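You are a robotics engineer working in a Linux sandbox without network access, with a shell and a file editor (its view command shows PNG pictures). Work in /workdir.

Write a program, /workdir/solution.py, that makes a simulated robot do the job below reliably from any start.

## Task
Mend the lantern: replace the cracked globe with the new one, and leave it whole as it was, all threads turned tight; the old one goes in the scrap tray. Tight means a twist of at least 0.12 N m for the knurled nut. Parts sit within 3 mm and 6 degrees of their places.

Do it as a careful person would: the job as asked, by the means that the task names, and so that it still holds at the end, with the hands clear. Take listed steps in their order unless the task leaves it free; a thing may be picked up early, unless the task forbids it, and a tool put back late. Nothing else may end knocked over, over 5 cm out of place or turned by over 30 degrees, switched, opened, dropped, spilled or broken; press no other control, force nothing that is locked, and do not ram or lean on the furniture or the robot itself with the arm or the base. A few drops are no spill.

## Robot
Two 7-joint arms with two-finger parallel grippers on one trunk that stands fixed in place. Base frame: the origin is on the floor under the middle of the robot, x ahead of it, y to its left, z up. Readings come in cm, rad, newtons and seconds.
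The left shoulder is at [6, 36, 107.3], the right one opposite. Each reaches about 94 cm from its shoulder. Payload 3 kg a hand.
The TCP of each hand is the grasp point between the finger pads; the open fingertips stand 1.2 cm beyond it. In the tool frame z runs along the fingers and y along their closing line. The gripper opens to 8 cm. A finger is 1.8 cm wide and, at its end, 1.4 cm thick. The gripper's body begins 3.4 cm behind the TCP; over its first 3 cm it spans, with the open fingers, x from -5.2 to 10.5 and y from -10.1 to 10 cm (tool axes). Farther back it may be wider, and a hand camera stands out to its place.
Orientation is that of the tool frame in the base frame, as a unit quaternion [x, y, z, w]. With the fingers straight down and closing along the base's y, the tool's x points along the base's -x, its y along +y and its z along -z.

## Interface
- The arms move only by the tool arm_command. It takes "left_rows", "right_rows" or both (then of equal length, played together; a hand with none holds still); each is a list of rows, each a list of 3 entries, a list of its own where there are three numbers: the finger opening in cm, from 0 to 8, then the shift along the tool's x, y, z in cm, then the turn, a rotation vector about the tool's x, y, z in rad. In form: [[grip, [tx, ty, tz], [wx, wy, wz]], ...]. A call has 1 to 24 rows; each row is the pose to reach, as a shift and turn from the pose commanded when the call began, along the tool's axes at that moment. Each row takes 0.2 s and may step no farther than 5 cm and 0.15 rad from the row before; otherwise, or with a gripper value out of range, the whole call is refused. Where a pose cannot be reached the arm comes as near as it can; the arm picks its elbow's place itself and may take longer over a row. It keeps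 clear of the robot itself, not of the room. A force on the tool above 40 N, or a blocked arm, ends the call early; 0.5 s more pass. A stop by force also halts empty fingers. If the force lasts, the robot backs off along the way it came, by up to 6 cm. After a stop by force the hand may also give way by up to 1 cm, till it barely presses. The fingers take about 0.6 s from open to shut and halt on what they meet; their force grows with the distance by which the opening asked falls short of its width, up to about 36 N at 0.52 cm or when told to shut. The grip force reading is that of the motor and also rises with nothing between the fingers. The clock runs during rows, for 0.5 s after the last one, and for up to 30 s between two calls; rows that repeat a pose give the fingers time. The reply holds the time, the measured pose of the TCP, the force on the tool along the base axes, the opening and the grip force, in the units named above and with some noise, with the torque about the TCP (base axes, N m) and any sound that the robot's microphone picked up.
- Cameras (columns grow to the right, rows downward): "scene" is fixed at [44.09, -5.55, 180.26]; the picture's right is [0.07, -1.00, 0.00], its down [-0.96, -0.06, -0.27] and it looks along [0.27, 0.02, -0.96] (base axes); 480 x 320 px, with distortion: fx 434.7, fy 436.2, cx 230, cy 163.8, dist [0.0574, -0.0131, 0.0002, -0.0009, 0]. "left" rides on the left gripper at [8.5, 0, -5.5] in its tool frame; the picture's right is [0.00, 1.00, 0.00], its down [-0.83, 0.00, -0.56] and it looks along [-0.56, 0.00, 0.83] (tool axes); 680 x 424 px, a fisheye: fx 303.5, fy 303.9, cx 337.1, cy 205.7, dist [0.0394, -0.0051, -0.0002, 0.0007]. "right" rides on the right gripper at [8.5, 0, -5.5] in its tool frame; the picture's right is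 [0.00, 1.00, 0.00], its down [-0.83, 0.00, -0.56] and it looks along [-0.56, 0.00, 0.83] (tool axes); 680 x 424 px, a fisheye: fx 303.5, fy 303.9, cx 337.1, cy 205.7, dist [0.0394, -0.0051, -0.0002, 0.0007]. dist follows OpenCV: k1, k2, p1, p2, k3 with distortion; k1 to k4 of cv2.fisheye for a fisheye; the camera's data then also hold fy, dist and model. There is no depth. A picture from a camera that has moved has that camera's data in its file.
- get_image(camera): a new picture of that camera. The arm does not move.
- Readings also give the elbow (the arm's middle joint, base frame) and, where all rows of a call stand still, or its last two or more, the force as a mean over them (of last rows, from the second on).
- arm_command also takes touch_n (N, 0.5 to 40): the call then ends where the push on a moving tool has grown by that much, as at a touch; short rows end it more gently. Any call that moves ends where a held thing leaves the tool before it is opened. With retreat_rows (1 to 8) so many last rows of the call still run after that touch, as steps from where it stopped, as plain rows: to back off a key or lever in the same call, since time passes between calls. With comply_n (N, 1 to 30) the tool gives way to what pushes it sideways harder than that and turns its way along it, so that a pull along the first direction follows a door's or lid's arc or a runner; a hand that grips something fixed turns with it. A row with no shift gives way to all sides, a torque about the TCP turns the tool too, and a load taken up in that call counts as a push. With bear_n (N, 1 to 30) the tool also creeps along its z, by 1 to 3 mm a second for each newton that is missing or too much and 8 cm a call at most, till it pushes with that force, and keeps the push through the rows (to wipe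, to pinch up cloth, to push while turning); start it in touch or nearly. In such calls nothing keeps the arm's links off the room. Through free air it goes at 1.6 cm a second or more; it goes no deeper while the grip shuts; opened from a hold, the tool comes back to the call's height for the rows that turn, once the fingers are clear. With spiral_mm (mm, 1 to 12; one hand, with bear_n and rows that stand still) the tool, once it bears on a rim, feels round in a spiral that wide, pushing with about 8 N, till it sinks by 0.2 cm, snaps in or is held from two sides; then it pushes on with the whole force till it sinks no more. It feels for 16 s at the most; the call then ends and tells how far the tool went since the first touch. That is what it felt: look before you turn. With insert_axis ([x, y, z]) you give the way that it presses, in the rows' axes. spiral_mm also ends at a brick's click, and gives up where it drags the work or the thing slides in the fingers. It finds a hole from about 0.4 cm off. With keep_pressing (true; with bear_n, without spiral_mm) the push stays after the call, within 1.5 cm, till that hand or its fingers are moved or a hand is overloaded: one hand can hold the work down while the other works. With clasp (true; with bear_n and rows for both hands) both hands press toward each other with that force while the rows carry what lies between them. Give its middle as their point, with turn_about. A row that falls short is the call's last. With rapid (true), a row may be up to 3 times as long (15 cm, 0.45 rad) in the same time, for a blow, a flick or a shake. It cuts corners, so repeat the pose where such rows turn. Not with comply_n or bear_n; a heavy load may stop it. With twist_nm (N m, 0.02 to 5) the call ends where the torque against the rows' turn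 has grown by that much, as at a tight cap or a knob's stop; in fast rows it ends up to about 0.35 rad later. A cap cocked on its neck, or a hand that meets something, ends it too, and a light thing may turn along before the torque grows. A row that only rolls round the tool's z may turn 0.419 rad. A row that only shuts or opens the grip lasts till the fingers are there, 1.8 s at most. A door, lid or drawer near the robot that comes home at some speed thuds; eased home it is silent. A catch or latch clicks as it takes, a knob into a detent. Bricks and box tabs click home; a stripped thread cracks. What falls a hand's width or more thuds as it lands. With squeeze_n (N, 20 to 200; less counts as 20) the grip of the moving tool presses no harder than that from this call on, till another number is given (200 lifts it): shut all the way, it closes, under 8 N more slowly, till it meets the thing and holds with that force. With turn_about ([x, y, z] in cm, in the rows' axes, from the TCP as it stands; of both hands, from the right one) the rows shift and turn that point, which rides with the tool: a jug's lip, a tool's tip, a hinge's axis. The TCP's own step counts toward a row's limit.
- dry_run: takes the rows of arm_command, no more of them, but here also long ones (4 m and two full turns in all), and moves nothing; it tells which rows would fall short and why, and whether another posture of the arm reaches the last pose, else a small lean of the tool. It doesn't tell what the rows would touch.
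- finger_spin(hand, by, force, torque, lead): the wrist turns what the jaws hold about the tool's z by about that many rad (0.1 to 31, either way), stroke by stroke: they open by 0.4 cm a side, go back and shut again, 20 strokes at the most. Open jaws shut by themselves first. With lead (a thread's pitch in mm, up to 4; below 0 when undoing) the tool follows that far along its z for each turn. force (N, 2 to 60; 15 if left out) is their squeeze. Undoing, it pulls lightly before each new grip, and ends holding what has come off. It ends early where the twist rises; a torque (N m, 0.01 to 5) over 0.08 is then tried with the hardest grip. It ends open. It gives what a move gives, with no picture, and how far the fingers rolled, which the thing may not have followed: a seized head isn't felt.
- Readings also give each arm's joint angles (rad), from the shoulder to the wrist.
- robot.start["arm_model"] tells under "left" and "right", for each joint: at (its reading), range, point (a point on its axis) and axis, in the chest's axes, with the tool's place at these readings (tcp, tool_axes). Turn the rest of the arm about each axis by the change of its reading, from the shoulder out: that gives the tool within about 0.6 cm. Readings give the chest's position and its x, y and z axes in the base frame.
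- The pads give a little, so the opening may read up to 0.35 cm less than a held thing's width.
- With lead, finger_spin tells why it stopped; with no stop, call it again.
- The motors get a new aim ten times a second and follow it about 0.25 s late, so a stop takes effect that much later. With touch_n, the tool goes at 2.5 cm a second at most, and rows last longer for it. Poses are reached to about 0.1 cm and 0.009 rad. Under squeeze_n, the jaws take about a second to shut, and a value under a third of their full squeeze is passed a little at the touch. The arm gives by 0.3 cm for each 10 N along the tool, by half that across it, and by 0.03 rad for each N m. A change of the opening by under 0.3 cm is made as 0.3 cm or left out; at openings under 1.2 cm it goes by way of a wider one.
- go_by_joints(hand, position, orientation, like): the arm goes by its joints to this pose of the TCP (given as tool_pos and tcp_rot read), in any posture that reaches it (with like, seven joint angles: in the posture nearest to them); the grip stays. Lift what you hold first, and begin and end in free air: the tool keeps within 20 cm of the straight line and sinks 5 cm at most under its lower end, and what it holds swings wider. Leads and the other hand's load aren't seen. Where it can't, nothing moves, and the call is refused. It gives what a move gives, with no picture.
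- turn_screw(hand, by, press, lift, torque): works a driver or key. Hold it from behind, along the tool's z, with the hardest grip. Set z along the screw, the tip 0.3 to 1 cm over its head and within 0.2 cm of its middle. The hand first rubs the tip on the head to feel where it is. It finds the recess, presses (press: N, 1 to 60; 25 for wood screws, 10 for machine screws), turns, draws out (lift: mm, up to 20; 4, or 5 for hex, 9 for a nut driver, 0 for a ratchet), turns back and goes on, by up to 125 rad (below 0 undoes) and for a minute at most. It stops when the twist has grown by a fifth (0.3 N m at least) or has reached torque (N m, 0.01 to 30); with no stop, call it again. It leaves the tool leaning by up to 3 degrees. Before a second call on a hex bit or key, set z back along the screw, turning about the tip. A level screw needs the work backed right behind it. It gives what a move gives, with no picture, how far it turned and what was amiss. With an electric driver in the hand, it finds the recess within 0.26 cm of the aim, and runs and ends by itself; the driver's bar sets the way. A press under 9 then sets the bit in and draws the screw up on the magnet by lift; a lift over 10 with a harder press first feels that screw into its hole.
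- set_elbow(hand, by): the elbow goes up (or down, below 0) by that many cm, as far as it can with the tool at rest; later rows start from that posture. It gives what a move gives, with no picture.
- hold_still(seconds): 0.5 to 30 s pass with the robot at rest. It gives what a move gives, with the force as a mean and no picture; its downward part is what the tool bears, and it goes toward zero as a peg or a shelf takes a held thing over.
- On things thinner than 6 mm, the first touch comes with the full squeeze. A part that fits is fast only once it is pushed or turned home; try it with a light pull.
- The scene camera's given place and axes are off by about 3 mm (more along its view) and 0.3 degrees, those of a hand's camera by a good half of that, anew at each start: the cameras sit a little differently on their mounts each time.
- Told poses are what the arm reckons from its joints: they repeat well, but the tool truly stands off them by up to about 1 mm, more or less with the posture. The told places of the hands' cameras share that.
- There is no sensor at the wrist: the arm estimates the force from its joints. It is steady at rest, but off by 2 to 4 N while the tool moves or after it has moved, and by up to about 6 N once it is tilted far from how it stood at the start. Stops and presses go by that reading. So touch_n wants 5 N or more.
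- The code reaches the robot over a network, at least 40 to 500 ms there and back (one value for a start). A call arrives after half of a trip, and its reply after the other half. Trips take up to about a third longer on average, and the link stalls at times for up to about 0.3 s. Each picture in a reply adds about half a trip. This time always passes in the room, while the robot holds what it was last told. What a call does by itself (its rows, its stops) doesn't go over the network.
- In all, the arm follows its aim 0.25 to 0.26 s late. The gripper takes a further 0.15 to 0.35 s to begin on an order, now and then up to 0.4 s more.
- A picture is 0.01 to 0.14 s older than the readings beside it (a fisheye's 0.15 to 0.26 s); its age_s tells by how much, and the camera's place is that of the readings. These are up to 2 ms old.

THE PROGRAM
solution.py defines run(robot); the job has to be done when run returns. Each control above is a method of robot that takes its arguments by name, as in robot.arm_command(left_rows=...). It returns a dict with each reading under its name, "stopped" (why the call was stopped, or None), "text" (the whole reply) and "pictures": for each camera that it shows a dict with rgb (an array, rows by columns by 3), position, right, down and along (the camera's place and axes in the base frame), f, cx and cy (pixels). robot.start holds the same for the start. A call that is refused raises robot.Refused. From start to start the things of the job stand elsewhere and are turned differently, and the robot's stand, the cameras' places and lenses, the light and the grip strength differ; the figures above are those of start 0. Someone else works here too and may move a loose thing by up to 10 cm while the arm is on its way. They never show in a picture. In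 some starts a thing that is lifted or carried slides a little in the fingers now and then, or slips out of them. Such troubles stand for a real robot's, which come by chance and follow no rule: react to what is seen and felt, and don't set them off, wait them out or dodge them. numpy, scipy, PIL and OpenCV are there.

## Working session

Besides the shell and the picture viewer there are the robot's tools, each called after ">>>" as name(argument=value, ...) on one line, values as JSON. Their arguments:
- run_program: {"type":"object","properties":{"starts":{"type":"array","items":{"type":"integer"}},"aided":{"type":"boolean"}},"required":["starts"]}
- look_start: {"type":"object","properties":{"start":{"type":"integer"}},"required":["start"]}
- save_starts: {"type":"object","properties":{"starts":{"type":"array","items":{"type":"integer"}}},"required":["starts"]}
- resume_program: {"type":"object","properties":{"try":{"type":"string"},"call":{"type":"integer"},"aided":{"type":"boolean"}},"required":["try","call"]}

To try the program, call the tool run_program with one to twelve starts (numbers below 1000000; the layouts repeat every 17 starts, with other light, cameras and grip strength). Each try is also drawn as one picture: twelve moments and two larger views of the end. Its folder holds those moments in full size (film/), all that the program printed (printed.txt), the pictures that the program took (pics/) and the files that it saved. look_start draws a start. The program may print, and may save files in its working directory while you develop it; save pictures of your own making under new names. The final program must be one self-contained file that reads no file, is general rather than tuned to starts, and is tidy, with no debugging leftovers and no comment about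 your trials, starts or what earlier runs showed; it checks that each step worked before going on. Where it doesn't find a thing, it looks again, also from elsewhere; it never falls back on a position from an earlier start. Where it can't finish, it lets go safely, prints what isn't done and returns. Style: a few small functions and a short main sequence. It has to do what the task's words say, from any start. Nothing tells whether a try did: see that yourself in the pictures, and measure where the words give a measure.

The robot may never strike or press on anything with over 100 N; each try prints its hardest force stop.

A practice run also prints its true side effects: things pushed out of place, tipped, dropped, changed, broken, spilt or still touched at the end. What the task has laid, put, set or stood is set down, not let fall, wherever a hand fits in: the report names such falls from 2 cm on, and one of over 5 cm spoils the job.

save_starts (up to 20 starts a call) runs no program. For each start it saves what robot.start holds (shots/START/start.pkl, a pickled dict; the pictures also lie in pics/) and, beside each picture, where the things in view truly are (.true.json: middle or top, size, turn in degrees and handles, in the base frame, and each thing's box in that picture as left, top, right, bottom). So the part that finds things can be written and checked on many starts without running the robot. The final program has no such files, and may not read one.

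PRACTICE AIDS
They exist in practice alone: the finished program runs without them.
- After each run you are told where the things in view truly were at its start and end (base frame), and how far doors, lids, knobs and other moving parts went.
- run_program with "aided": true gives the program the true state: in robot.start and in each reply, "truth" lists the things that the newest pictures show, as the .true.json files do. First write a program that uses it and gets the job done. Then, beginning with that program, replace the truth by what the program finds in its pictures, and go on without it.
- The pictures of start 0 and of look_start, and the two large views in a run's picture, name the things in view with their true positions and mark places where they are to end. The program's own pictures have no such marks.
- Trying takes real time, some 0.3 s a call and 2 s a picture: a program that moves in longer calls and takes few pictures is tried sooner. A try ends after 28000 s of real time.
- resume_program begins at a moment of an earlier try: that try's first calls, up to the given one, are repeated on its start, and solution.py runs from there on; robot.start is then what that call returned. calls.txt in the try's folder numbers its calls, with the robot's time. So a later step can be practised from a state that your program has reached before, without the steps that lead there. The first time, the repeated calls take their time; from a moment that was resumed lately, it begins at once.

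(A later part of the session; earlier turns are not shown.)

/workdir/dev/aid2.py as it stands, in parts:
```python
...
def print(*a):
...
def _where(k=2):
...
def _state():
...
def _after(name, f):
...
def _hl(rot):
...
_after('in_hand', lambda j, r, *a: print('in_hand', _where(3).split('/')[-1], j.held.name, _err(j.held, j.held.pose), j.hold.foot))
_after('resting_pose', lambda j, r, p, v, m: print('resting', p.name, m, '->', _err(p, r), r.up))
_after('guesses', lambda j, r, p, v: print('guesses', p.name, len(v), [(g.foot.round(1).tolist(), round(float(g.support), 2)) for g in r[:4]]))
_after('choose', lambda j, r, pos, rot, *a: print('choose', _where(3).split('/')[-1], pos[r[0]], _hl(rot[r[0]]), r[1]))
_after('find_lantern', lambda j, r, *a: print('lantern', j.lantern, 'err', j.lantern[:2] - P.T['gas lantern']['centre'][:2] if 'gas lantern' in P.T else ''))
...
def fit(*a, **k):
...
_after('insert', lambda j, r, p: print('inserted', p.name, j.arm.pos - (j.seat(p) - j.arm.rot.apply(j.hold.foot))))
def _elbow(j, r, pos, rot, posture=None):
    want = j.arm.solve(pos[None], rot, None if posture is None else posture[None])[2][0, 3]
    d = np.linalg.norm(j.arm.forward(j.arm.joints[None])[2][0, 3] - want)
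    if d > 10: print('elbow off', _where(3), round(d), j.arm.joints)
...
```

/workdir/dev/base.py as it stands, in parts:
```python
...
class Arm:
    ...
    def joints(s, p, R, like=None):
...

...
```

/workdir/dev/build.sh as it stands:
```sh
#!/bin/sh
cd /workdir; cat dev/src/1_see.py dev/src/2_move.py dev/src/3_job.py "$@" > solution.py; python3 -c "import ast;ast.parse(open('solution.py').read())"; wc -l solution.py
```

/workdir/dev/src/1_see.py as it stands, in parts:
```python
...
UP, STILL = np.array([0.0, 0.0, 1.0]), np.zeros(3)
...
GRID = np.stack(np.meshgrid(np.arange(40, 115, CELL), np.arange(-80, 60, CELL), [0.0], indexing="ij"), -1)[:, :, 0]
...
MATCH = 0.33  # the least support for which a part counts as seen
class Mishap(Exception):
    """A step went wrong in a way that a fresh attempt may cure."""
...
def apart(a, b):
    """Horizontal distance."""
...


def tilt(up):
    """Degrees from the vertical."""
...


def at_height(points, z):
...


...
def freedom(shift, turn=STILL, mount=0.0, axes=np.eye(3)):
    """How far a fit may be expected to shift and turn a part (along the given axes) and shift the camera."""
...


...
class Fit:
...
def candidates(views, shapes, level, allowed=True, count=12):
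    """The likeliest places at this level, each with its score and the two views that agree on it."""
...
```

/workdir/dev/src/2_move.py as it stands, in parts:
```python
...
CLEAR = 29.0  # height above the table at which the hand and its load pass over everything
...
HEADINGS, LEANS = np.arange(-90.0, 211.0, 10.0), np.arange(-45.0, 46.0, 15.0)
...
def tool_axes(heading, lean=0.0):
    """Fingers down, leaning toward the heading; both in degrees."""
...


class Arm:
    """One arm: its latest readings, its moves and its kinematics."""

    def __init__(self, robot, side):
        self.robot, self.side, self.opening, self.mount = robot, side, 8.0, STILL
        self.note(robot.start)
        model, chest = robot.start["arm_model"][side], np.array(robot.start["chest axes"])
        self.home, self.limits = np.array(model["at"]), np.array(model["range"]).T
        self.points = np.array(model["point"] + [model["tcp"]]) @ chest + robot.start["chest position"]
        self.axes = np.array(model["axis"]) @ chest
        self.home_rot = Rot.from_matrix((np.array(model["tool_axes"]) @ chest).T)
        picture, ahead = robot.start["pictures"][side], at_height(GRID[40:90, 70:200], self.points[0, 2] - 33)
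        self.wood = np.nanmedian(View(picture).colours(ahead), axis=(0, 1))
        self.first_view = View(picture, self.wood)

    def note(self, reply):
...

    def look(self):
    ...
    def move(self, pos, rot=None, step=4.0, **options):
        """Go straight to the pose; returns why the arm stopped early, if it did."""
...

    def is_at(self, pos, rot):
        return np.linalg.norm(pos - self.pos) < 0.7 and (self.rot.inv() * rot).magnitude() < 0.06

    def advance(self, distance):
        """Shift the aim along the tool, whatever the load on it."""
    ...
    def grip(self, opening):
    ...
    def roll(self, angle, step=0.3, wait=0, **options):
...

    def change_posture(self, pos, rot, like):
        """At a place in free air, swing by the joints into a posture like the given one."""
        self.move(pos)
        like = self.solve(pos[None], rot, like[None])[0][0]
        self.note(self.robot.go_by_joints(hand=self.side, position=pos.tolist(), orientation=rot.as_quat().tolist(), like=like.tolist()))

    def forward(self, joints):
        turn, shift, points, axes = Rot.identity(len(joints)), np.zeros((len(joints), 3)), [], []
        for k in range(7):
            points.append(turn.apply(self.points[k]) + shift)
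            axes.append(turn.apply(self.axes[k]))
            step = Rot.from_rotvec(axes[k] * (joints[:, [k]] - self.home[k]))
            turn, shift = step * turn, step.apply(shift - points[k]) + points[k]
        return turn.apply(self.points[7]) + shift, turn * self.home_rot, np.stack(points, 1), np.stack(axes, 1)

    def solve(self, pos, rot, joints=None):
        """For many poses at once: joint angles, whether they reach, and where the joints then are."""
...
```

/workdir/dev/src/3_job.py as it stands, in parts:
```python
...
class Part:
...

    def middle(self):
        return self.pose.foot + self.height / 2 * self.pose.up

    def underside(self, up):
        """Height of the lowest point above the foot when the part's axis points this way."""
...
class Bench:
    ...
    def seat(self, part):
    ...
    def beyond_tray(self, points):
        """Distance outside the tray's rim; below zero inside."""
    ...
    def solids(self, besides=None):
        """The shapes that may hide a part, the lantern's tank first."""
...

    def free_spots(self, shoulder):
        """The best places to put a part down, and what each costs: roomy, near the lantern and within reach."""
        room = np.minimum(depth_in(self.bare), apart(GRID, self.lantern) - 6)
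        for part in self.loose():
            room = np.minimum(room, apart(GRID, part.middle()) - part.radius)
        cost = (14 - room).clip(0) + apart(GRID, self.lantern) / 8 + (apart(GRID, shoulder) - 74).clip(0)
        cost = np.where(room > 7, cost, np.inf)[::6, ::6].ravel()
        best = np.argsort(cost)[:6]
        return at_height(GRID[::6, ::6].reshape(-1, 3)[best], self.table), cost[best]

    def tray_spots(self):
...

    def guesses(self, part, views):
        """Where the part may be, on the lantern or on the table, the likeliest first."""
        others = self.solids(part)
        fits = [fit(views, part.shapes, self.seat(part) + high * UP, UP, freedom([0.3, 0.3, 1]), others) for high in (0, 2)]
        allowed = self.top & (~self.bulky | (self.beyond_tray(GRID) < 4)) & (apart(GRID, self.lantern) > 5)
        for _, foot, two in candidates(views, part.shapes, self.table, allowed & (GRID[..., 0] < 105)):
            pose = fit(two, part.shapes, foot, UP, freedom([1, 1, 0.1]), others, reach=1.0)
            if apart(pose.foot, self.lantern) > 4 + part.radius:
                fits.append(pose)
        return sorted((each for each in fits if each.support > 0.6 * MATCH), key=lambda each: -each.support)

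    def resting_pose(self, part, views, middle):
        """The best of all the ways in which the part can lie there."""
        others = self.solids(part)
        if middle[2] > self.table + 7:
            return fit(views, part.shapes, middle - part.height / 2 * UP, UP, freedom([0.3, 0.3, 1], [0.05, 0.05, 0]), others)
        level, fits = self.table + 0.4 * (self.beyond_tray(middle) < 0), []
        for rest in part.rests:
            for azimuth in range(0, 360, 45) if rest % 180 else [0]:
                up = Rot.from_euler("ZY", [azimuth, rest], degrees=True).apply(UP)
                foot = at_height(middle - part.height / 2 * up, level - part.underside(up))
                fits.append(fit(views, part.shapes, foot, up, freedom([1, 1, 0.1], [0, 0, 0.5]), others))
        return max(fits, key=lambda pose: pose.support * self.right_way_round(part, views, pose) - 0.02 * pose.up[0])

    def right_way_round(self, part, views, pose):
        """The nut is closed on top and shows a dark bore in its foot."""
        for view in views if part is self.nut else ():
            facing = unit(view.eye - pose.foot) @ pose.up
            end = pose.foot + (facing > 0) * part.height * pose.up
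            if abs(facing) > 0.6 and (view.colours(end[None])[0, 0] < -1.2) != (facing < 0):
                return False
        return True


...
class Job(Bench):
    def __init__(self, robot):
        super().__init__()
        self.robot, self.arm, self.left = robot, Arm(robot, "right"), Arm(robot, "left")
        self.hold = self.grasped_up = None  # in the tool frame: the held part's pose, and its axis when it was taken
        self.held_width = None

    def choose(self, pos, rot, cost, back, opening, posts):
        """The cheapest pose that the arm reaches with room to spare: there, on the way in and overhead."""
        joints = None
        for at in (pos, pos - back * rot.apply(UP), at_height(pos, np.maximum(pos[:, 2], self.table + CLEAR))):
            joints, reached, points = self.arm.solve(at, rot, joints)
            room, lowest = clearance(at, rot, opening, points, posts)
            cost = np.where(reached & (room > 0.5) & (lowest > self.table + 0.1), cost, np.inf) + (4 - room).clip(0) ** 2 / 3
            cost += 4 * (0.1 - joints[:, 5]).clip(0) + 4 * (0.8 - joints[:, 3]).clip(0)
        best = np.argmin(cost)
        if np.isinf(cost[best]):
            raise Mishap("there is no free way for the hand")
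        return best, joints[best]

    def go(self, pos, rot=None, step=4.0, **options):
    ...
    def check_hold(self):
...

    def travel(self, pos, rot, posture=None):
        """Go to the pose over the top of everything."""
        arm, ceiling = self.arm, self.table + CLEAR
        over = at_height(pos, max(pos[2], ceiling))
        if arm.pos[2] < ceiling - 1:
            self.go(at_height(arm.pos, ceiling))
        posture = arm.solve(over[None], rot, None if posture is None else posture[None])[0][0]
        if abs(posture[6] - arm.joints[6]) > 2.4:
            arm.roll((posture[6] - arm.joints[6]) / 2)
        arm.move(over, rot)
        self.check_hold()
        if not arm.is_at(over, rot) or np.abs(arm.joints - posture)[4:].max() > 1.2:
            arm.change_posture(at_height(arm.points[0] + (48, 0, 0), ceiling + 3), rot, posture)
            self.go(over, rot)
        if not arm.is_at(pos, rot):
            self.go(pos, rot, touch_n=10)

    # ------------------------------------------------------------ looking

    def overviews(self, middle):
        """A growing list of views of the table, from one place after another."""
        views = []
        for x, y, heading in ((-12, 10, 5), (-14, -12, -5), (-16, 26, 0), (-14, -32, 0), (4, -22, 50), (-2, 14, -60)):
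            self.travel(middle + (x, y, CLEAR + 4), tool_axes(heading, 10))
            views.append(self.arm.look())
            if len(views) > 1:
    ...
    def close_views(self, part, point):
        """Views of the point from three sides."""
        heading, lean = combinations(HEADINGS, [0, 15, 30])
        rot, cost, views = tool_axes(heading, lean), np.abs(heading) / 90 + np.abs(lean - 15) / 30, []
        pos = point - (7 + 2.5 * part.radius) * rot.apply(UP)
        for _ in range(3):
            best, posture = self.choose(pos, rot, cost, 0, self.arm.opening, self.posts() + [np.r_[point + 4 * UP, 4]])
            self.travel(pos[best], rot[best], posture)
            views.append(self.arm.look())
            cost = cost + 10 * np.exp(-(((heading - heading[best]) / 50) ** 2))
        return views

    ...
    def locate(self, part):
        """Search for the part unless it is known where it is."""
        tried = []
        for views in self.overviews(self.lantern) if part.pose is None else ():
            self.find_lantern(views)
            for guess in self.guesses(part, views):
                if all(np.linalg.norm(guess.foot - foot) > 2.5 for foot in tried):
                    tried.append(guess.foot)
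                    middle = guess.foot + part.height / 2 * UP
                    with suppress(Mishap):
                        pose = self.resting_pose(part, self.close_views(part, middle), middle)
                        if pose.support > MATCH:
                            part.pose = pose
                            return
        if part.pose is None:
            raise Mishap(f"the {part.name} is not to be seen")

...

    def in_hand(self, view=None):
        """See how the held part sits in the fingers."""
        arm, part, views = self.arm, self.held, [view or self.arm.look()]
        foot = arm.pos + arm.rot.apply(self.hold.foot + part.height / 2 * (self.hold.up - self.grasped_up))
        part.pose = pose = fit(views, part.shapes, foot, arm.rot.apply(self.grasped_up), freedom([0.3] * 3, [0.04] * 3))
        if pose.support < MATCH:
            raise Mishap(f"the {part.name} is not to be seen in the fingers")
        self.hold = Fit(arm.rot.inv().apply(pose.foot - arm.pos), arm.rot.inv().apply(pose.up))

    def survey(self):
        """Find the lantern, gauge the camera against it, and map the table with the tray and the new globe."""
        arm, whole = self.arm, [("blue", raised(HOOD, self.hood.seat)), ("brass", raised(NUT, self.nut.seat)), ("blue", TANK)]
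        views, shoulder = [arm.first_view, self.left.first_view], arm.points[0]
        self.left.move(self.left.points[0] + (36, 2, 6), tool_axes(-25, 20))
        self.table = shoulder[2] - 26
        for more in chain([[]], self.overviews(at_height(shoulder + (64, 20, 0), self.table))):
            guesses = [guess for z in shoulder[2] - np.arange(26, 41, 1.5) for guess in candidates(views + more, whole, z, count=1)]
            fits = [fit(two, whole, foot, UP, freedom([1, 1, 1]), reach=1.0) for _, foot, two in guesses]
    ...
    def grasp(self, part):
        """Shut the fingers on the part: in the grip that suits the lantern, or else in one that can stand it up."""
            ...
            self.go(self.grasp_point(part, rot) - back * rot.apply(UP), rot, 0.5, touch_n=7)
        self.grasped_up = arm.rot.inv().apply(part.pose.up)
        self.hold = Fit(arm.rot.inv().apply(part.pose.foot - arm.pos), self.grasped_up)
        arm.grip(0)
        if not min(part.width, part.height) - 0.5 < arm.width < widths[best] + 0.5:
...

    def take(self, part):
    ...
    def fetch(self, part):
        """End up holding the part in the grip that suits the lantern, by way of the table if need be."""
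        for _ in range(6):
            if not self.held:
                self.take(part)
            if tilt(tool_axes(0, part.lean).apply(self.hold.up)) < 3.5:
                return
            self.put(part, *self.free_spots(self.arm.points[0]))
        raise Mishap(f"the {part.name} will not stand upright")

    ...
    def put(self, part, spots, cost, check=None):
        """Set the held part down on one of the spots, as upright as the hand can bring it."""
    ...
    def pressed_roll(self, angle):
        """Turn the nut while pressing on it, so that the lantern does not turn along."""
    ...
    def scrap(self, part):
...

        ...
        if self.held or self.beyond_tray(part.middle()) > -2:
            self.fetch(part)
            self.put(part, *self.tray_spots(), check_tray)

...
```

```bash
cd /workdir && python3 - <<'E'
p='dev/src/2_move.py'
s=open(p).read()
s=s.replace('''class Arm:
''','''def bearing(rot):
    """Heading and lean of the tool's axes, the heading within the range of the wrist."""
    yaw, lean, _ = rot.as_euler("ZYX", degrees=True)
    return np.array([(yaw - 60) % 360 - 120, lean])


class Arm:
''')
s=s.replace('''    def is_at(self''','''    def swing(self, pos, rot):
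        """Like move, but the hand turns the way round that the wrist allows."""
        start, end = np.r_[self.pos, bearing(self.rot)], np.r_[pos, bearing(rot)]
        legs = np.linspace(start, end, int(abs(end[3] - start[3]) / 110) + 2)[1:]
        return any(self.move(leg[:3], tool_axes(*leg[3:])) for leg in legs)

    def is_at(self''')
old=s[s.index("    def change_posture("):s.index("    def forward(")]
new='''    def relax(self, height):
        """In the free air before the shoulder, go by the joints into an easy posture."""
        pos, rot = at_height(self.points[0] + (50, 0, 0), height), tool_axes(40)
        self.swing(pos, rot)
        self.note(self.robot.go_by_joints(hand=self.side, position=pos.tolist(), orientation=rot.as_quat().tolist(),
                                          like=self.solve(pos[None], rot)[0][0].tolist()))

'''
s=s.replace(old,new)
open(p,'w').write(s)

p='dev/src/3_job.py'
s=open(p).read()
old=s[s.index("    def travel("):s.index("    # ------------------------------------------------------------ looking")]
new='''    def travel(self, pos, rot):
        """Go to the pose over the top of everything."""
        arm, ceiling = self.arm, self.table + CLEAR
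        over = at_height(pos, max(pos[2], ceiling))
        if arm.pos[2] < ceiling - 1:
            self.go(at_height(arm.pos, ceiling))
        arm.swing(over, rot)
        self.check_hold()
        if not arm.is_at(over, rot):
            arm.relax(ceiling + 3)
            arm.swing(over, rot)
            self.go(over, rot)
        if not arm.is_at(pos, rot):
            self.go(pos, rot, touch_n=10)

'''
s=s.replace(old,new)
s=s.replace("best, posture = self.choose","best = self.choose").replace(", posture)",")").replace("return best, joints[best]","return best")
old=s[s.index("    def guesses("):s.index("    def right_way_round(")]
new='''    def guesses(self, part, views):
        """Where the part may be, on the lantern or on the table, the likeliest first."""
        fits = [self.resting_pose(part, views, self.seat(part) + (part.height / 2 + high) * UP) for high in (0, 2)]
        allowed = np.where(self.beyond_tray(GRID) < 4, part is not self.new, ~self.bulky) & self.top & (GRID[..., 0] < 105)
        for _, foot, two in candidates(views, part.shapes, self.table, allowed & (apart(GRID, self.lantern) > 5)):
            pose = self.resting_pose(part, two, foot + part.height / 2 * UP)
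            if apart(part.middle(pose), self.lantern) > 4 + part.radius:
                fits.append(pose)
        return sorted((each for each in fits if each.support > 0.6 * MATCH), key=lambda each: -each.support)

    def resting_pose(self, part, views, middle):
        """The best of all the ways in which the part can lie there; a tilted one counts for less, being one of many."""
        others = self.solids(part)
        if middle[2] > self.table + 7:
            return fit(views, part.shapes, middle - part.height / 2 * UP, UP, freedom([0.3, 0.3, 1], [0.05, 0.05, 0]), others)
        level, fits = self.table + 0.4 * (self.beyond_tray(middle) < 0), []
        for rest in part.rests:
            for azimuth in range(0, 360, 45) if rest % 180 else [0]:
                up = Rot.from_euler("ZY", [azimuth, rest], degrees=True).apply(UP)
                foot = at_height(middle - part.height / 2 * up, level - part.underside(up))
                fits.append(fit(views, part.shapes, foot, up, freedom([1, 1, 0.1], [0, 0, 0.5]), others))
        best = max(fits, key=lambda pose: pose.support * self.right_way_round(part, views, pose) - 0.02 * pose.up[0])
        best.support *= 0.7 if 20 < tilt(best.up) < 160 else 1
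        return best

'''
s=s.replace(old,new)
s=s.replace('''    def middle(self):
        return self.pose.foot + self.height / 2 * self.pose.up
''','''    def middle(self, pose=None):
        pose = pose or self.pose
        return pose.foot + self.height / 2 * pose.up
''')
s=s.replace('''            for guess in self.guesses(part, views):
                if all(np.linalg.norm(guess.foot - foot) > 2.5 for foot in tried):
                    tried.append(guess.foot)
                    middle = guess.foot + part.height / 2 * UP
''','''            for middle in map(part.middle, self.guesses(part, views)):
                if all(np.linalg.norm(middle - other) > 2.5 for other in tried):
                    tried.append(middle)
''')
old=s[s.index("    def in_hand("):s.index("    def survey(")]
new='''    def in_hand(self, view=None):
        """See how the held part sits in the fingers; it may have slid down in them."""
        arm, part, views = self.arm, self.held, [view or self.arm.look()]
        up = arm.rot.apply(self.as_taken.up)
        foot = arm.pos + arm.rot.apply(part.middle(self.hold)) - part.height / 2 * up
        fits = [fit(views, part.shapes, foot - slide * UP, up, freedom([0.3] * 3, [0.04] * 3)) for slide in (0, 0.7, 1.4)]
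        pose = max(fits, key=lambda each: each.support)
        if pose.support < MATCH:
            raise Mishap(f"the {part.name} is not to be seen in the fingers")
        part.pose, self.hold = pose, self.in_tool_frame(pose)

    def in_tool_frame(self, pose):
        return Fit(*self.arm.rot.inv().apply([pose.foot - self.arm.pos, pose.up]))

'''
s=s.replace(old,new)
s=s.replace('''        self.hold = self.grasped_up = None  # in the tool frame: the held part's pose, and its axis when it was taken
''','''        self.hold = self.as_taken = None  # the held part's pose in the tool frame, now and when the fingers shut
''')
s=s.replace('''        self.grasped_up = arm.rot.inv().apply(part.pose.up)
        self.hold = Fit(arm.rot.inv().apply(part.pose.foot - arm.pos), self.grasped_up)
''','''        self.hold = self.as_taken = self.in_tool_frame(part.pose)
''')
s=s.replace('''        """End up holding the part in the grip that suits the lantern, by way of the table if need be."""''','''        """End up with a full grip on the part that suits the lantern, by way of the table if need be."""''')
s=s.replace('''            if tilt(tool_axes(0, part.lean).apply(self.hold.up)) < 3.5:
                return
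            self.put(part, *self.free_spots(self.arm.points[0]))
        raise Mishap(f"the {part.name} will not stand upright")''','''            slid = np.linalg.norm(part.middle(self.hold) - part.middle(self.as_taken))
            if slid < 0.7 and tilt(tool_axes(0, part.lean).apply(self.hold.up)) < 3.5:
                return
            self.put(part, *self.free_spots(self.arm))
        raise Mishap(f"the {part.name} does not sit right in the fingers")''')
s=s.replace("self.free_spots(self.arm.points[0])","self.free_spots(self.arm)")
s=s.replace('''    def free_spots(self, shoulder):
        """The best places to put a part down, and what each costs: roomy, near the lantern and within reach."""''','''    def free_spots(self, arm):
        """The best places to put a part down, and what each costs: roomy, near the hand and within its reach."""''')
s=s.replace("apart(GRID, self.lantern) / 8 + (apart(GRID, shoulder) - 74).clip(0)","apart(GRID, arm.pos) / 8 + (apart(GRID, arm.points[0]) - 74).clip(0)")
s=s.replace('''            self.fetch(part)
            self.put(part, *self.tray_spots(), check_tray)''','''            if not self.held:
                self.take(part)
            self.put(part, *self.tray_spots(), check_tray)''')
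open(p,'w').write(s)

p='dev/aid2.py'
s=open(p).read()
s=s.replace("_after('resting_pose', lambda j, r, p, v, m: print(","_after('resting_pose', lambda j, r, p, v, m: len(v) == 3 and 'guesses' not in _where(3) and print(")
s=s.replace("pos[r[0]], _hl(rot[r[0]]), r[1]))","pos[r], _hl(rot[r])))")
s=s.replace("def _elbow(j, r, pos, rot, posture=None):","def _elbow(j, r, pos, rot):").replace("j.arm.solve(pos[None], rot, None if posture is None else posture[None])","j.arm.solve(pos[None], rot)")
open(p,'w').write(s)
E
cat > dev/x4.py <<'E'


def _run(robot):
    job = Job(robot); arm = job.arm; job.table = 74.0
    job.left.move(job.left.points[0] + (36, 2, 6), tool_axes(-25, 20))
    rng = np.random.default_rng(int(arm.pos[0] * 100))
    seq = [(73.7, -26.3, 220, -45), (64.15, 4.6, -10, 45)]
    while len(seq) < 45:
        seq.append((rng.uniform(58, 90), rng.uniform(-65, 25), rng.choice(HEADINGS), rng.choice(LEANS)))
        x, y, h, l = seq[-1]
        j, ok, _ = arm.solve(np.array([[x, y, 103.0]]), tool_axes(h, l))
        if not ok[0] or j[0, 5] < -0.1: seq.pop()
    for x, y, h, l in seq:
        pos, rot = np.array([x, y, 103.0]), tool_axes(h, l)
        try: job.travel(pos, rot); r = 'ok'
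        except (Mishap, robot.Refused) as m: r = f'FAIL {m} {arm.pos - pos} {(arm.rot.inv() * rot).magnitude():.2f}'
        print(r, pos[:2], h, l, arm.joints, arm.solve(pos[None], rot)[0][0])
E
dev/build.sh dev/aid2.py dev/x4.py
```

```text
996 solution.py
```

>>> run_program(starts=[7])

```text
start 7: the program ran to its end; ended at 272 s after 90 calls; force stops 0; side effects: none; picture: runs/021_start7/film.png
truly, at the start (base frame, cm): new globe middle [77.8, 5.0, 77.7], turned 20.0 degrees; lantern hood middle [73.0, -9.0, 91.6], turned -90.0 degrees; knurled nut middle [73.0, -9.0, 94.7], turned -90.0 degrees; cracked globe middle [73.0, -9.0, 86.6], turned -90.0 degrees; scrap tray top [73.0, 27.0, 74.4], turned -90.0 degrees; gas lantern valve knob middle [68.4, -9.0, 81.2], turned to 0.0 degrees (shut 0.0, open 180.0); scrap tray middle [73.0, 27.0, 75.7], turned -90.0 degrees
truly, at the end (base frame, cm): new globe middle [77.8, 5.0, 77.7], turned 20.0 degrees; lantern hood middle [73.0, -9.0, 91.6], turned -90.0 degrees; knurled nut middle [73.0, -9.0, 94.7], turned -90.0 degrees; cracked globe middle [73.0, -9.0, 86.6], turned -90.0 degrees; scrap tray top [73.0, 27.0, 74.4], turned -90.0 degrees; scrap tray middle [73.0, 27.0, 75.7], turned -90.0 degrees; gas lantern valve knob middle [68.4, -9.0, 81.2], turned to 0.0 degrees (shut 0.0, open 180.0); gas lantern middle [73.0, -9.0, 84.2], turned -90.0 degrees; gas lantern leaflet middle [101.2, 10.2, 87.3], turned -79.0 degrees
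truly, parts that move: gas lantern valve knob turns from 0 (shut) to 180 (open) degrees: 0 at the start, 0 to 0 on the way, 0 at the end
```

```bash
cd /workdir/runs; cut -c1-170 021_start7/out.txt | grep -v elbow | tr -s ' '; grep elbow 021_start7/out.txt | awk '{printf "%s:%s ", $1,$4}'
```

```text
4 ok [ 73.7 -26.3] 220 -45 [-1.01 0.65 1.17 2.09 -0.32 0.15 -3.65] [-1.04 0.7 1.19 2.08 -0.47 0.18 -3.55]
7 ok [64.15 4.6 ] -10 45 [ 0.88 0.36 -0.23 1.85 -0.97 0.6 1.6 ] [ 0.2 0.42 0.56 1.82 -1.27 0.81 1.71]
9 ok [ 63.42 -21.12] 150.0 15.0 [-0.67 0.48 1.02 1.77 -0.22 1.3 -2.2 ] [ 0.02 0.29 0.2 1.77 0.12 1.28 -2.45]
10 ok [67.45 -3.91] 160.0 -30.0 [-0.13 0.46 0.78 1.78 -0.97 0.91 -1.66] [ 0.32 0.35 0.25 1.81 -0.73 0.78 -1.77]
12 ok [ 72.93 -44.19] -30.0 45.0 [-0.05 0.24 -0.12 2.05 -1.16 0.24 1.43] [ 0.49 0.3 -0.69 2.09 -0.89 0.13 1.26]
14 ok [ 63.96 -21.3 ] 140.0 0.0 [-0.84 0.47 1.22 1.91 -0.49 1.11 -1.88] [ 0.11 0.19 0.14 1.94 -0.03 1.02 -2.17]
15 ok [ 62.27 -30.59] 180.0 45.0 [-0.57 0.93 1.07 1.21 -0.45 2.13 -2.65] [ 0.03 0.65 0.06 1.22 0.03 2.05 -3.04]
16 ok [ 73.13 -41.3 ] 150.0 0.0 [-0.9 0.71 1.08 1.56 -0.65 1.28 -2.33] [-0.05 0.42 -0.04 1.6 0.02 1.12 -2.71]
17 ok [ 72.91 -35.87] 150.0 15.0 [-0.71 0.84 1.05 1.31 -0.52 1.56 -2.33] [-0.07 0.57 0.05 1.32 0.1 1.48 -2.66]
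20 ok [ 58.35 -57.38] -90.0 0.0 [-0.93 0.11 0.55 2.06 -0.07 0.99 1.23] [-0.11 0.1 -0.29 2.06 0.03 0.99 1.16]
22 ok [ 64.19 -33.82] 70.0 0.0 [-0.89 0.25 0.98 1.99 -0.25 1.02 -1.01] [ 0.02 0.14 0.02 2. -0. 1. -1.18]
23 ok [ 77.12 -28.03] 90.0 -30.0 [-0.19 0.76 0.68 1.21 -0.92 1.57 -1.04] [ 0.34 0.66 -0.15 1.25 -0.43 1.38 -1.24]
24 ok [ 79.3 -18.01] 170.0 -15.0 [-0.44 0.84 1.03 1.39 -0.93 1.14 -2.28] [ 0.21 0.56 0.07 1.44 -0.19 0.91 -2.61]
25 ok [ 82.21 -48.72] 140.0 -15.0 [-0.73 0.84 0.92 1.28 -0.87 1.16 -2.2 ] [-0.03 0.64 -0.14 1.32 -0.06 0.97 -2.56]
27 ok [61.07 13.5 ] -30.0 0.0 [ 0.34 0.75 0.61 1.18 -0.41 1.32 1.45] [ 0.33 0.76 0.63 1.18 -0.43 1.33 1.45]
29 ok [ 75.35 -61.04] 120.0 -30.0 [-0.91 0.59 0.76 1.62 -1.01 0.91 -1.81] [ 0.05 0.48 -0.4 1.69 -0.29 0.64 -2.17]
31 ok [ 63.43 -52.73] -30.0 -45.0 [-0.61 0.87 0.51 0.95 -0.11 2.15 0.39] [-0.3 0.81 -0.08 0.96 0.19 2.15 0.19]
32 ok [ 68.62 -20.82] 30.0 0.0 [-0.49 0.45 0.85 1.74 -0.37 1.12 -0.06] [ 0.12 0.33 0.14 1.74 -0.05 1.08 -0.25]
33 ok [ 68.67 -22.16] -60.0 30.0 [-0.1 0.31 0.48 1.85 -0.78 1.06 1.81] [ 0.41 0.28 -0.09 1.86 -0.6 0.98 1.71]
34 ok [ 65.28 -20.48] -70.0 -45.0 [-0.63 0.49 0.8 1.77 0.45 1.24 1.17] [-0.28 0.39 0.38 1.75 0.63 1.32 1.05]
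38 by joints travel/relax [ 55.99 -36. 106. ] [-0.73 -0.17 0.7 2.25 0.13 1.03 -0.8 ] [ 0. -0.13 -0. 2.25 -0. 1.02 -0.7 ]
40 ok [78.33 4.45] 140.0 -45.0 [ 0.58 1.01 0.2 0.76 -0.98 1.33 -1.54] [ 0.65 1. 0.03 0.78 -0.84 1.28 -1.56]
41 ok [ 61.15 -35.38] 40.0 -45.0 [ 0.19 0.48 -0.04 1.53 -0.37 1.82 -0.52] [ 0.25 0.48 -0.11 1.52 -0.35 1.82 -0.53]
42 ok [66.84 -8.55] -30.0 45.0 [ 0.62 0.28 -0.1 1.94 -1.02 0.78 1.77] [ 0.49 0.28 0.05 1.93 -1.06 0.8 1.79]
44 ok [ 77.11 -64.41] 150.0 -45.0 [-0.49 0.48 0.06 1.78 -0.73 0.13 -2.37] [-0.13 0.5 -0.28 1.83 -0.09 0.06 -2.86]
45 ok [83. 4.18] 210.0 -45.0 [ 0.08 0.9 0.55 1.23 -0.76 0.36 -2.77] [ 0.33 0.82 0.2 1.27 -0.24 0.28 -3.06]
47 ok [ 72.16 -63.72] 70.0 -45.0 [-0.02 0.66 -0.27 1.35 -0.63 1.31 -1.24] [ 0.11 0.69 -0.46 1.35 -0.52 1.27 -1.3 ]
51 by joints travel/relax [ 55.99 -36. 106. ] [-0.23 -0.13 0.22 2.25 0.04 1.02 -0.72] [ 0. -0.13 -0. 2.25 -0. 1.02 -0.7 ]
54 ok [ 75.4 -40.67] -80.0 -30.0 [-0.13 0.64 -0.1 1.27 0.54 1.48 1.06] [-0.31 0.63 0.16 1.29 0.4 1.43 1.13]
56 ok [ 78.2 -40.81] 40.0 30.0 [-0.35 0.43 0.27 1.72 0.42 0.69 -1.11] [-0.31 0.43 0.22 1.72 0.46 0.69 -1.14]
58 ok [64.57 9.56] -80.0 -45.0 [0.35 0.54 0.23 1.56 0.81 0.92 1.46] [0.04 0.61 0.62 1.59 0.55 0.81 1.58]
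60 ok [60.9 10.83] 50.0 0.0 [ 0.51 0.61 0.28 1.32 -0.16 1.24 -0.09] [ 0.28 0.67 0.61 1.31 -0.39 1.27 0.03]
61 ok [ 78.56 -64.18] 40.0 45.0 [-0.61 0.64 0.16 1.4 0.81 0.94 -1.63] [-0.61 0.66 0.15 1.38 0.8 0.96 -1.62]
62 ok [ 84.37 -16.79] 50.0 15.0 [ 0.19 0.81 0.03 1.02 0.15 1.11 -0.72] [ 0.1 0.82 0.18 1.02 0.03 1.11 -0.67]
63 ok [ 77.55 -24.23] 130.0 30.0 [-0.08 1.03 0.34 0.61 0.15 1.82 -2.12] [-0.05 1.02 0.23 0.62 0.24 1.82 -2.14]
65 ok [ 58.44 -55.23] 0.0 30.0 [-0.43 -0.07 0.09 2.43 0.57 0.32 -0.84] [-0.03 -0.07 -0.31 2.43 0.49 0.32 -0.78]
67 ok [70.71 15.28] 150.0 -45.0 [ 0.64 0.98 0.38 0.85 -1.13 1.34 -1.5 ] [ 0.64 0.99 0.4 0.84 -1.15 1.35 -1.5 ]
69 ok [ 76.32 -31.38] -20.0 45.0 [ 0.19 0.33 -0.17 1.95 -1.06 0.25 1.36] [ 0.59 0.37 -0.59 1.99 -0.77 0.16 1.17]
70 ok [ 65.42 -49.02] -20.0 -30.0 [-0.35 0.59 0.16 1.3 -0.01 1.78 0.15] [-0.17 0.59 -0.09 1.29 0.1 1.79 0.08]
72 ok [63.19 2.93] 140.0 15.0 [-0.02 0.68 0.77 1.4 -0.2 1.3 -1.74] [ 0.17 0.59 0.49 1.41 -0.01 1.28 -1.85]
73 ok [58.68 7.3 ] 210.0 -30.0 [-0.13 0.39 0.85 1.98 -0.79 0.47 -2.43] [-0.09 0.38 0.81 1.98 -0.76 0.46 -2.44]
76 ok [ 82.25 -44.95] -90.0 -15.0 [-0.19 0.87 0.01 0.85 0.25 1.47 1.35] [-0.21 0.88 0.05 0.85 0.22 1.47 1.37]
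82 by joints travel/relax [ 55.99 -36. 106. ] [ 0.73 1.29 -1.62 1.45 1.53 1.52 2.07] [ 0. -0.13 -0. 2.25 -0. 1.02 -0.7 ]
84 ok [ 77.64 -45.56] 140.0 -15.0 [-0.13 0.46 0.04 1.59 -0.21 0.88 -2.43] [ 0.01 0.47 -0.14 1.6 -0.11 0.87 -2.49]
85 ok [63.31 12.45] 110.0 0.0 [ 0.55 0.74 0.24 1.09 -0.17 1.32 -1.14] [ 0.36 0.79 0.57 1.1 -0.4 1.35 -1.05]
87 ok [ 58.58 -21.54] -20.0 -45.0 [ 0.26 0.48 -0.15 1.51 0.39 1.87 0.42] [-0.05 0.49 0.23 1.52 0.27 1.83 0.51]
89 ok [60.52 12.77] 160.0 0.0 [ 0.45 0.67 0.4 1.25 -0.26 1.27 -1.94] [ 0.3 0.72 0.64 1.24 -0.42 1.3 -1.86]
90 ok [66.08 14.59] 50.0 45.0 [ 0.56 0.54 0.19 1.73 0.33 0.11 -0.51] [ 0.39 0.56 0.35 1.74 -0.01 0.1 -0.25]
90 END 272.0 cpu 2 {}
14:11 15:11 16:13 17:11 24:12 25:12 29:12 
```

```bash
cd /workdir && python3 - <<'E'
p='dev/src/2_move.py'
s=open(p).read()
s=s.replace('''        legs = np.linspace(start, end, int(abs(end[3] - start[3]) / 110) + 2)[1:]
''','''        legs = np.linspace(start, end, int(abs(end[3] - start[3]) / 110) + 2)[1:]
        legs[:-1, :2] += 0.4 * (self.free_air - legs[:-1, :3])[:, :2]
''')
s=s.replace("pos, rot = at_height(self.points[0] + (50, 0, 0), height), tool_axes(40)","pos, rot = at_height(self.free_air, height), tool_axes(40)")
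s=s.replace('''        self.axes = np.array(model["axis"]) @ chest
''','''        self.axes, self.free_air = np.array(model["axis"]) @ chest, self.points[0] + (50, 0, 0)
''')
open(p,'w').write(s)
E
cat > dev/x5.py <<'E'


def _run(robot):
    job = Job(robot); arm = job.arm
    job.survey(); job.grasp(job.nut)
    def show(tag, r):
        print(tag, r['right_tool_pos'][2], r['right_force'], r['right_torque'], round(r['right_joint angles'][6], 2), (r['stopped'] or '')[:90], _state())
    note = arm.note
    def spy(r):
        show('   ', r); return note(r)
    arm.note = spy
    for tw in (0.15, 0.2, 0.25, None):
        print('loosen'); job.pressed_roll(-0.8)
        print('tighten', tw)
        arm.roll(1.4, 0.08, wait=6, bear_n=10, **({'twist_nm': tw} if tw else {}))
        arm.note(robot.hold_still(seconds=0.5))
        arm.advance(-0.25)
        arm.grip(4)
        arm.roll(0.3 - arm.joints[6]); arm.grip(0)
E
dev/build.sh dev/aid2.py dev/x5.py
```

```text
999 solution.py
```

>>> run_program(starts=[9,12], aided=true)

```text
start 9: the program ran to its end; ended at 119 s after 55 calls; force stops 0; side effects: lantern nut is still touched; picture: runs/022_start9/film.png
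truly, at the start (base frame, cm): new globe middle [78.0, -3.0, 77.7], turned 129.0 degrees; lantern hood middle [73.0, -19.0, 91.6], turned -90.0 degrees; knurled nut middle [73.0, -19.0, 94.7], turned -90.0 degrees; cracked globe middle [73.0, -19.0, 86.6], turned -90.0 degrees; scrap tray top [73.0, 17.0, 74.4], turned -90.0 degrees; gas lantern valve knob middle [68.4, -19.0, 81.2], turned to 0.0 degrees (shut 0.0, open 180.0)
truly, at the end (base frame, cm): new globe middle [78.0, -3.0, 77.7], turned 129.0 degrees; lantern hood middle [73.0, -19.0, 91.6], turned -90.0 degrees; knurled nut middle [73.0, -19.0, 94.7], turned -90.0 degrees; cracked globe middle [73.0, -19.0, 86.6], turned -90.0 degrees; scrap tray top [73.0, 17.0, 74.4], turned -90.0 degrees; gas lantern valve knob middle [68.5, -19.0, 81.2], turned to 0.0 degrees (shut 0.0, open 180.0); gas lantern middle [73.0, -19.0, 84.2], turned -90.0 degrees; gas lantern leaflet middle [103.2, -8.9, 87.3], turned -102.0 degrees; scrap tray middle [73.0, 17.0, 75.7], turned -90.0 degrees
truly, parts that move: gas lantern valve knob turns from 0 (shut) to 180 (open) degrees: 0 at the start, 0 to 0 on the way, 0 at the end

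start 12: the program ran to its end; ended at 107 s after 55 calls; force stops 0; side effects: lantern hood is still touched; picture: runs/022_start12/film.png
truly, at the start (base frame, cm): new globe middle [88.7, -13.3, 77.7], turned -105.0 degrees; lantern hood middle [78.0, -24.0, 91.6], turned -90.0 degrees; knurled nut middle [78.0, -24.0, 94.7], turned -90.0 degrees; cracked globe middle [78.0, -24.0, 86.6], turned -90.0 degrees; scrap tray top [78.0, 12.0, 74.4], turned -90.0 degrees; gas lantern valve knob middle [73.4, -24.0, 81.2], turned to 0.0 degrees (shut 0.0, open 180.0)
truly, at the end (base frame, cm): new globe middle [88.7, -13.3, 77.7], turned -105.0 degrees; lantern hood middle [78.0, -24.0, 91.6], turned -82.0 degrees; knurled nut middle [78.0, -24.0, 94.7], turned -90.0 degrees; scrap tray top [78.0, 12.0, 74.4], turned -90.0 degrees; gas lantern valve knob middle [73.5, -24.0, 81.2], turned to 0.0 degrees (shut 0.0, open 180.0); gas lantern middle [78.0, -24.0, 84.2], turned -90.0 degrees; gas lantern leaflet middle [106.5, -19.2, 87.3], turned -87.0 degrees; scrap tray middle [78.0, 12.0, 75.7], turned -90.0 degrees
truly, parts that move: gas lantern valve knob turns from 0 (shut) to 180 (open) degrees: 0 at the start, 0 to 0 on the way, 0 at the end
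```

```bash
cd /workdir/runs; for s in 9 12; do awk '$1>=26' 022_start$s/out.txt | grep -v -E 'pressed|STOP' | sed -e 's/L \[.*\] \(-[0-9.]*\) . N \[.*\]/\1/' | cut -c1-170 | tr -s ' ' | head -48; done
```

```text
26 95.12 [-0.9, 1.6, 1.4] [-0.11, 0.0, -0.19] 0.16 stopped in row 14 (right hand): the torque grew by the amount asked; the commanded pose is -90.0 12.0 0
27 95.12 [-0.7, 1.3, 0.6] [-0.13, -0.01, -0.17] 0.16 -90.0 12.0 0
28 95.12 [-0.1, 1.5, -4.1] [-0.11, -0.05, -0.19] 0.16 -90.0 12.0 0
29 95.13 [-0.8, 1.0, 0.8] [-0.1, -0.06, -0.09] 0.16 -90.0 12.0 0
30 95.36 [-0.6, 0.2, 0.0] [0.08, -0.02, -0.23] 0.29 -90.0 12.0 0
31 95.35 [-0.7, 0.7, 0.0] [0.02, 0.0, -0.25] 0.29 -90.0 12.0 0
31 loosen
32 95.37 [-3.8, 0.3, 9.3] [-0.01, 0.18, -0.18] -0.46 -90.0 58.0 0
33 95.37 [-2.7, 0.9, 5.9] [0.0, 0.14, -0.17] -0.46 -90.0 58.0 0
33 tighten 0.2
34 95.34 [-0.7, 1.1, 1.5] [-0.02, 0.17, -0.1] 0.22 stopped in row 17 (right hand): the torque grew by the amount asked; the commanded pose is -90.0 16.0 0
35 95.34 [-0.7, 1.4, 0.7] [-0.01, 0.17, -0.08] 0.22 -90.0 16.0 0
36 95.34 [0.7, 1.5, -4.0] [0.0, 0.14, -0.07] 0.22 -90.0 16.0 0
37 95.35 [0.2, 0.8, 0.7] [0.0, 0.12, -0.02] 0.22 -90.0 16.0 0
38 95.56 [-0.2, 0.9, 0.2] [-0.04, 0.06, -0.24] 0.3 -90.0 16.0 0
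39 95.56 [-0.3, 0.9, 0.2] [-0.03, 0.06, -0.3] 0.3 -90.0 17.0 0
39 loosen
40 95.59 [-5.3, 1.1, 11.7] [-0.04, 0.29, -0.17] -0.46 -90.0 62.0 0
41 95.59 [-3.6, 1.3, 6.3] [0.03, 0.19, -0.17] -0.46 -90.0 62.0 0
41 tighten 0.25
42 95.56 [-1.0, 0.5, 1.4] [-0.12, 0.12, -0.18] 0.37 stopped in row 18 (right hand): the torque grew by the amount asked; the commanded pose is -90.0 12.0 0
43 95.56 [-0.1, 0.9, 0.2] [-0.12, 0.14, -0.1] 0.37 -90.0 11.0 0
44 95.56 [0.4, 1.0, -4.4] [-0.11, 0.12, -0.07] 0.37 -90.0 11.0 0
45 95.57 [-0.2, 0.6, 0.1] [-0.1, 0.15, -0.09] 0.37 -90.0 11.0 0
46 95.75 [-0.1, 0.3, 0.5] [-0.02, 0.1, -0.12] 0.3 -90.0 11.0 0
47 95.76 [-0.2, 0.5, 0.2] [-0.06, 0.1, -0.19] 0.3 -90.0 11.0 0
47 loosen
48 95.77 [-4.5, 4.0, 9.2] [-0.01, 0.23, -0.15] -0.45 -90.0 57.0 0
49 95.78 [-2.5, 4.5, 4.8] [0.06, 0.19, -0.13] -0.45 -90.0 57.0 0
49 tighten None
50 95.63 [-2.4, -2.5, 9.8] [-0.04, 0.27, 0.12] 0.85 -90.0 0.0 0
51 95.64 [-2.5, -2.3, 9.7] [-0.08, 0.26, 0.05] 0.86 -90.0 0.0 0
52 95.64 [-2.7, -1.2, 6.6] [-0.07, 0.22, -0.02] 0.86 -90.0 0.0 0
53 95.64 [-0.1, 1.0, 1.4] [-0.03, 0.18, -0.16] 0.86 -90.0 0.0 0
54 95.34 [0.4, 0.7, 1.7] [-0.01, 0.09, -0.08] 0.33 -90.0 0.0 0
55 95.35 [0.4, 1.3, 1.7] [-0.03, 0.06, -0.06] 0.34 -90.0 0.0 0
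55 END 118.7 cpu 6 {'new globe': ([78.0, -3.0, 77.7], 129.0, 0), 'lantern hood': ([73.0, -19.0, 91.6], -90.0, 0), 'knurled nut': ([73.0, -19.0, 94.7], -90.0, 0), 'cracked
26 94.9 [1.3, -0.6, -0.7] [0.16, 0.04, -0.02] -0.34 stopped in row 10 (right hand): the torque grew by the amount asked; the commanded pose is -90.0 16.0 0
27 94.9 [1.2, -0.8, -0.7] [0.16, 0.04, -0.01] -0.34 -90.0 16.0 0
28 94.9 [1.6, -1.0, -2.2] [0.19, 0.05, -0.01] -0.34 -90.0 16.0 0
29 95.01 [1.0, -0.2, 0.1] [0.16, 0.14, 0.1] -0.34 -90.0 16.0 0
30 95.0 [2.9, 1.5, 0.6] [-0.06, 0.16, -0.01] 0.26 -90.0 16.0 0
31 94.94 [0.7, -2.5, -0.1] [0.14, 0.04, 0.09] 0.26 -90.0 16.0 0
31 loosen
32 94.91 [-5.0, 1.0, 11.7] [0.06, -0.02, -0.05] -0.49 -90.0 60.0 0
33 94.91 [-2.8, 2.2, 7.2] [0.0, 0.07, -0.08] -0.49 -90.0 60.0 0
33 tighten 0.2
34 94.88 [-0.2, -0.2, 0.7] [0.15, 0.04, 0.03] 0.15 stopped in row 16 (right hand): the torque grew by the amount asked; the commanded pose is -90.0 21.0 0
35 94.88 [0.0, -0.4, 0.2] [0.15, 0.05, 0.08] 0.15 -90.0 21.0 0
36 94.88 [0.8, -0.1, -3.3] [0.15, 0.03, 0.1] 0.15 -90.0 21.0 0
37 95.1 [0.9, 0.0, -0.3] [0.16, 0.12, 0.04] 0.15 -90.0 21.0 0
38 95.07 [0.1, -0.7, 0.2] [0.11, 0.04, 0.01] 0.29 -90.0 21.0 0
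39 95.07 [-0.8, -2.3, 0.3] [0.13, -0.07, -0.03] 0.29 -90.0 21.0 0
39 loosen
40 95.08 [-2.3, 0.0, 9.2] [0.12, 0.35, -0.08] -0.46 -90.0 66.0 0
41 95.08 [-1.3, 0.3, 6.5] [0.14, 0.31, -0.05] -0.46 -90.0 66.0 0
41 tighten 0.25
42 95.03 [2.3, 0.1, 0.0] [0.06, 0.27, 0.02] 0.35 stopped in row 18 (right hand): the torque grew by the amount asked; the commanded pose is -90.0 17.0 0
43 95.03 [2.3, 0.5, -0.3] [0.09, 0.27, 0.03] 0.35 -90.0 17.0 0
44 95.03 [2.7, 0.9, -4.8] [0.08, 0.24, 0.05] 0.35 -90.0 17.0 0
45 95.05 [1.9, 0.6, -0.1] [0.08, 0.23, 0.07] 0.35 -90.0 16.0 0
46 95.25 [1.8, 0.4, -0.4] [0.05, 0.24, -0.1] 0.3 -90.0 16.0 0
47 95.28 [1.7, 0.8, -0.1] [0.09, 0.15, -0.12] 0.3 -90.0 16.0 0
47 loosen
48 95.29 [-4.8, 3.6, 8.3] [0.2, 0.03, -0.05] -0.45 -90.0 62.0 0
49 95.28 [-2.9, 3.1, 5.1] [0.15, -0.02, -0.06] -0.45 -90.0 62.0 0
49 tighten None
50 95.05 [-1.3, -4.8, 8.1] [-0.06, 0.31, 0.13] 0.86 -90.0 0.0 0
51 95.05 [-1.4, -4.6, 8.2] [-0.06, 0.27, 0.06] 0.86 -90.0 0.0 0
52 95.05 [0.1, -4.4, 3.6] [-0.08, 0.22, 0.07] 0.86 -90.0 0.0 0
53 95.03 [2.1, 0.1, -1.1] [0.03, 0.2, -0.01] 0.86 -90.0 0.0 0
54 94.75 [-0.2, 1.7, -0.6] [-0.03, -0.06, 0.04] 0.33 -90.0 0.0 0
55 94.73 [0.1, 1.1, 0.0] [-0.08, -0.04, 0.05] 0.34 -90.0 0.0 0
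55 END 107.0 cpu 6 {'new globe': ([88.7, -13.3, 77.7], -105.0, 0), 'lantern hood': ([78.0, -24.0, 91.6], -82.0, 0), 'knurled nut': ([78.0, -24.0, 94.7], -90.0, 0), 'crack
```

```bash
cd /workdir && cat > dev/x5.py <<'E'


def _run(robot):
    job = Job(robot); arm = job.arm
    job.survey(); job.grasp(job.nut); pos, rot = arm.pos, arm.rot
    for tq in (0.14, 0.14, 0.16, 0.2, 0.3):
        job.pressed_roll(-0.4)
        arm.roll(1.1, 0.065, wait=6, bear_n=10)
        print('before', _state())
        r = robot.finger_spin(hand='right', by=0.2, lead=1, torque=tq); arm.note(r)
        print(tq, r['right_force'], r['right_torque'], r['right_width'])
        arm.grip(4); arm.move(pos, rot); arm.grip(0)
    arm.grip(5)
E
dev/build.sh dev/aid2.py dev/x5.py
```

```text
993 solution.py
```

>>> run_program(starts=[9,12], aided=true)

```text
start 9: the program ran to its end; ended at 188 s after 59 calls; force stops 0; side effects: none; picture: runs/023_start9/film.png
truly, at the start (base frame, cm): new globe middle [78.0, -3.0, 77.7], turned 129.0 degrees; lantern hood middle [73.0, -19.0, 91.6], turned -90.0 degrees; knurled nut middle [73.0, -19.0, 94.7], turned -90.0 degrees; cracked globe middle [73.0, -19.0, 86.6], turned -90.0 degrees; scrap tray top [73.0, 17.0, 74.4], turned -90.0 degrees; gas lantern valve knob middle [68.4, -19.0, 81.2], turned to 0.0 degrees (shut 0.0, open 180.0)
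truly, at the end (base frame, cm): new globe middle [78.0, -3.0, 77.7], turned 129.0 degrees; lantern hood middle [73.1, -19.0, 91.6], turned -92.0 degrees; knurled nut middle [73.1, -19.0, 94.7], turned -91.0 degrees; cracked globe middle [73.1, -18.9, 86.6], turned -92.0 degrees; scrap tray top [73.0, 17.0, 74.4], turned -90.0 degrees; gas lantern valve knob middle [68.5, -18.9, 81.2], turned to 0.0 degrees (shut 0.0, open 180.0); gas lantern middle [73.1, -19.0, 84.2], turned -91.0 degrees; gas lantern leaflet middle [103.2, -8.9, 87.3], turned -102.0 degrees; scrap tray middle [73.0, 17.0, 75.7], turned -90.0 degrees
truly, parts that move: gas lantern valve knob turns from 0 (shut) to 180 (open) degrees: 0 at the start, 0 to 0 on the way, 0 at the end

start 12: the program ran to its end; ended at 133 s after 59 calls; force stops 0; side effects: none; picture: runs/023_start12/film.png
truly, at the start (base frame, cm): new globe middle [88.7, -13.3, 77.7], turned -105.0 degrees; lantern hood middle [78.0, -24.0, 91.6], turned -90.0 degrees; knurled nut middle [78.0, -24.0, 94.7], turned -90.0 degrees; cracked globe middle [78.0, -24.0, 86.6], turned -90.0 degrees; scrap tray top [78.0, 12.0, 74.4], turned -90.0 degrees; gas lantern valve knob middle [73.4, -24.0, 81.2], turned to 0.0 degrees (shut 0.0, open 180.0)
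truly, at the end (base frame, cm): new globe middle [88.7, -13.3, 77.7], turned -105.0 degrees; lantern hood middle [77.3, -24.4, 91.6], turned -71.0 degrees; knurled nut middle [77.2, -24.3, 94.7], turned -93.0 degrees; scrap tray top [78.0, 12.0, 74.4], turned -90.0 degrees; gas lantern valve knob middle [72.7, -24.1, 81.2], turned to 0.0 degrees (shut 0.0, open 180.0); gas lantern middle [77.2, -24.3, 84.2], turned -93.0 degrees; gas lantern leaflet middle [106.5, -19.2, 87.3], turned -87.0 degrees; scrap tray middle [78.0, 12.0, 75.7], turned -90.0 degrees
truly, parts that move: gas lantern valve knob turns from 0 (shut) to 180 (open) degrees: 0 at the start, 0 to 0 on the way, 0 at the end
```

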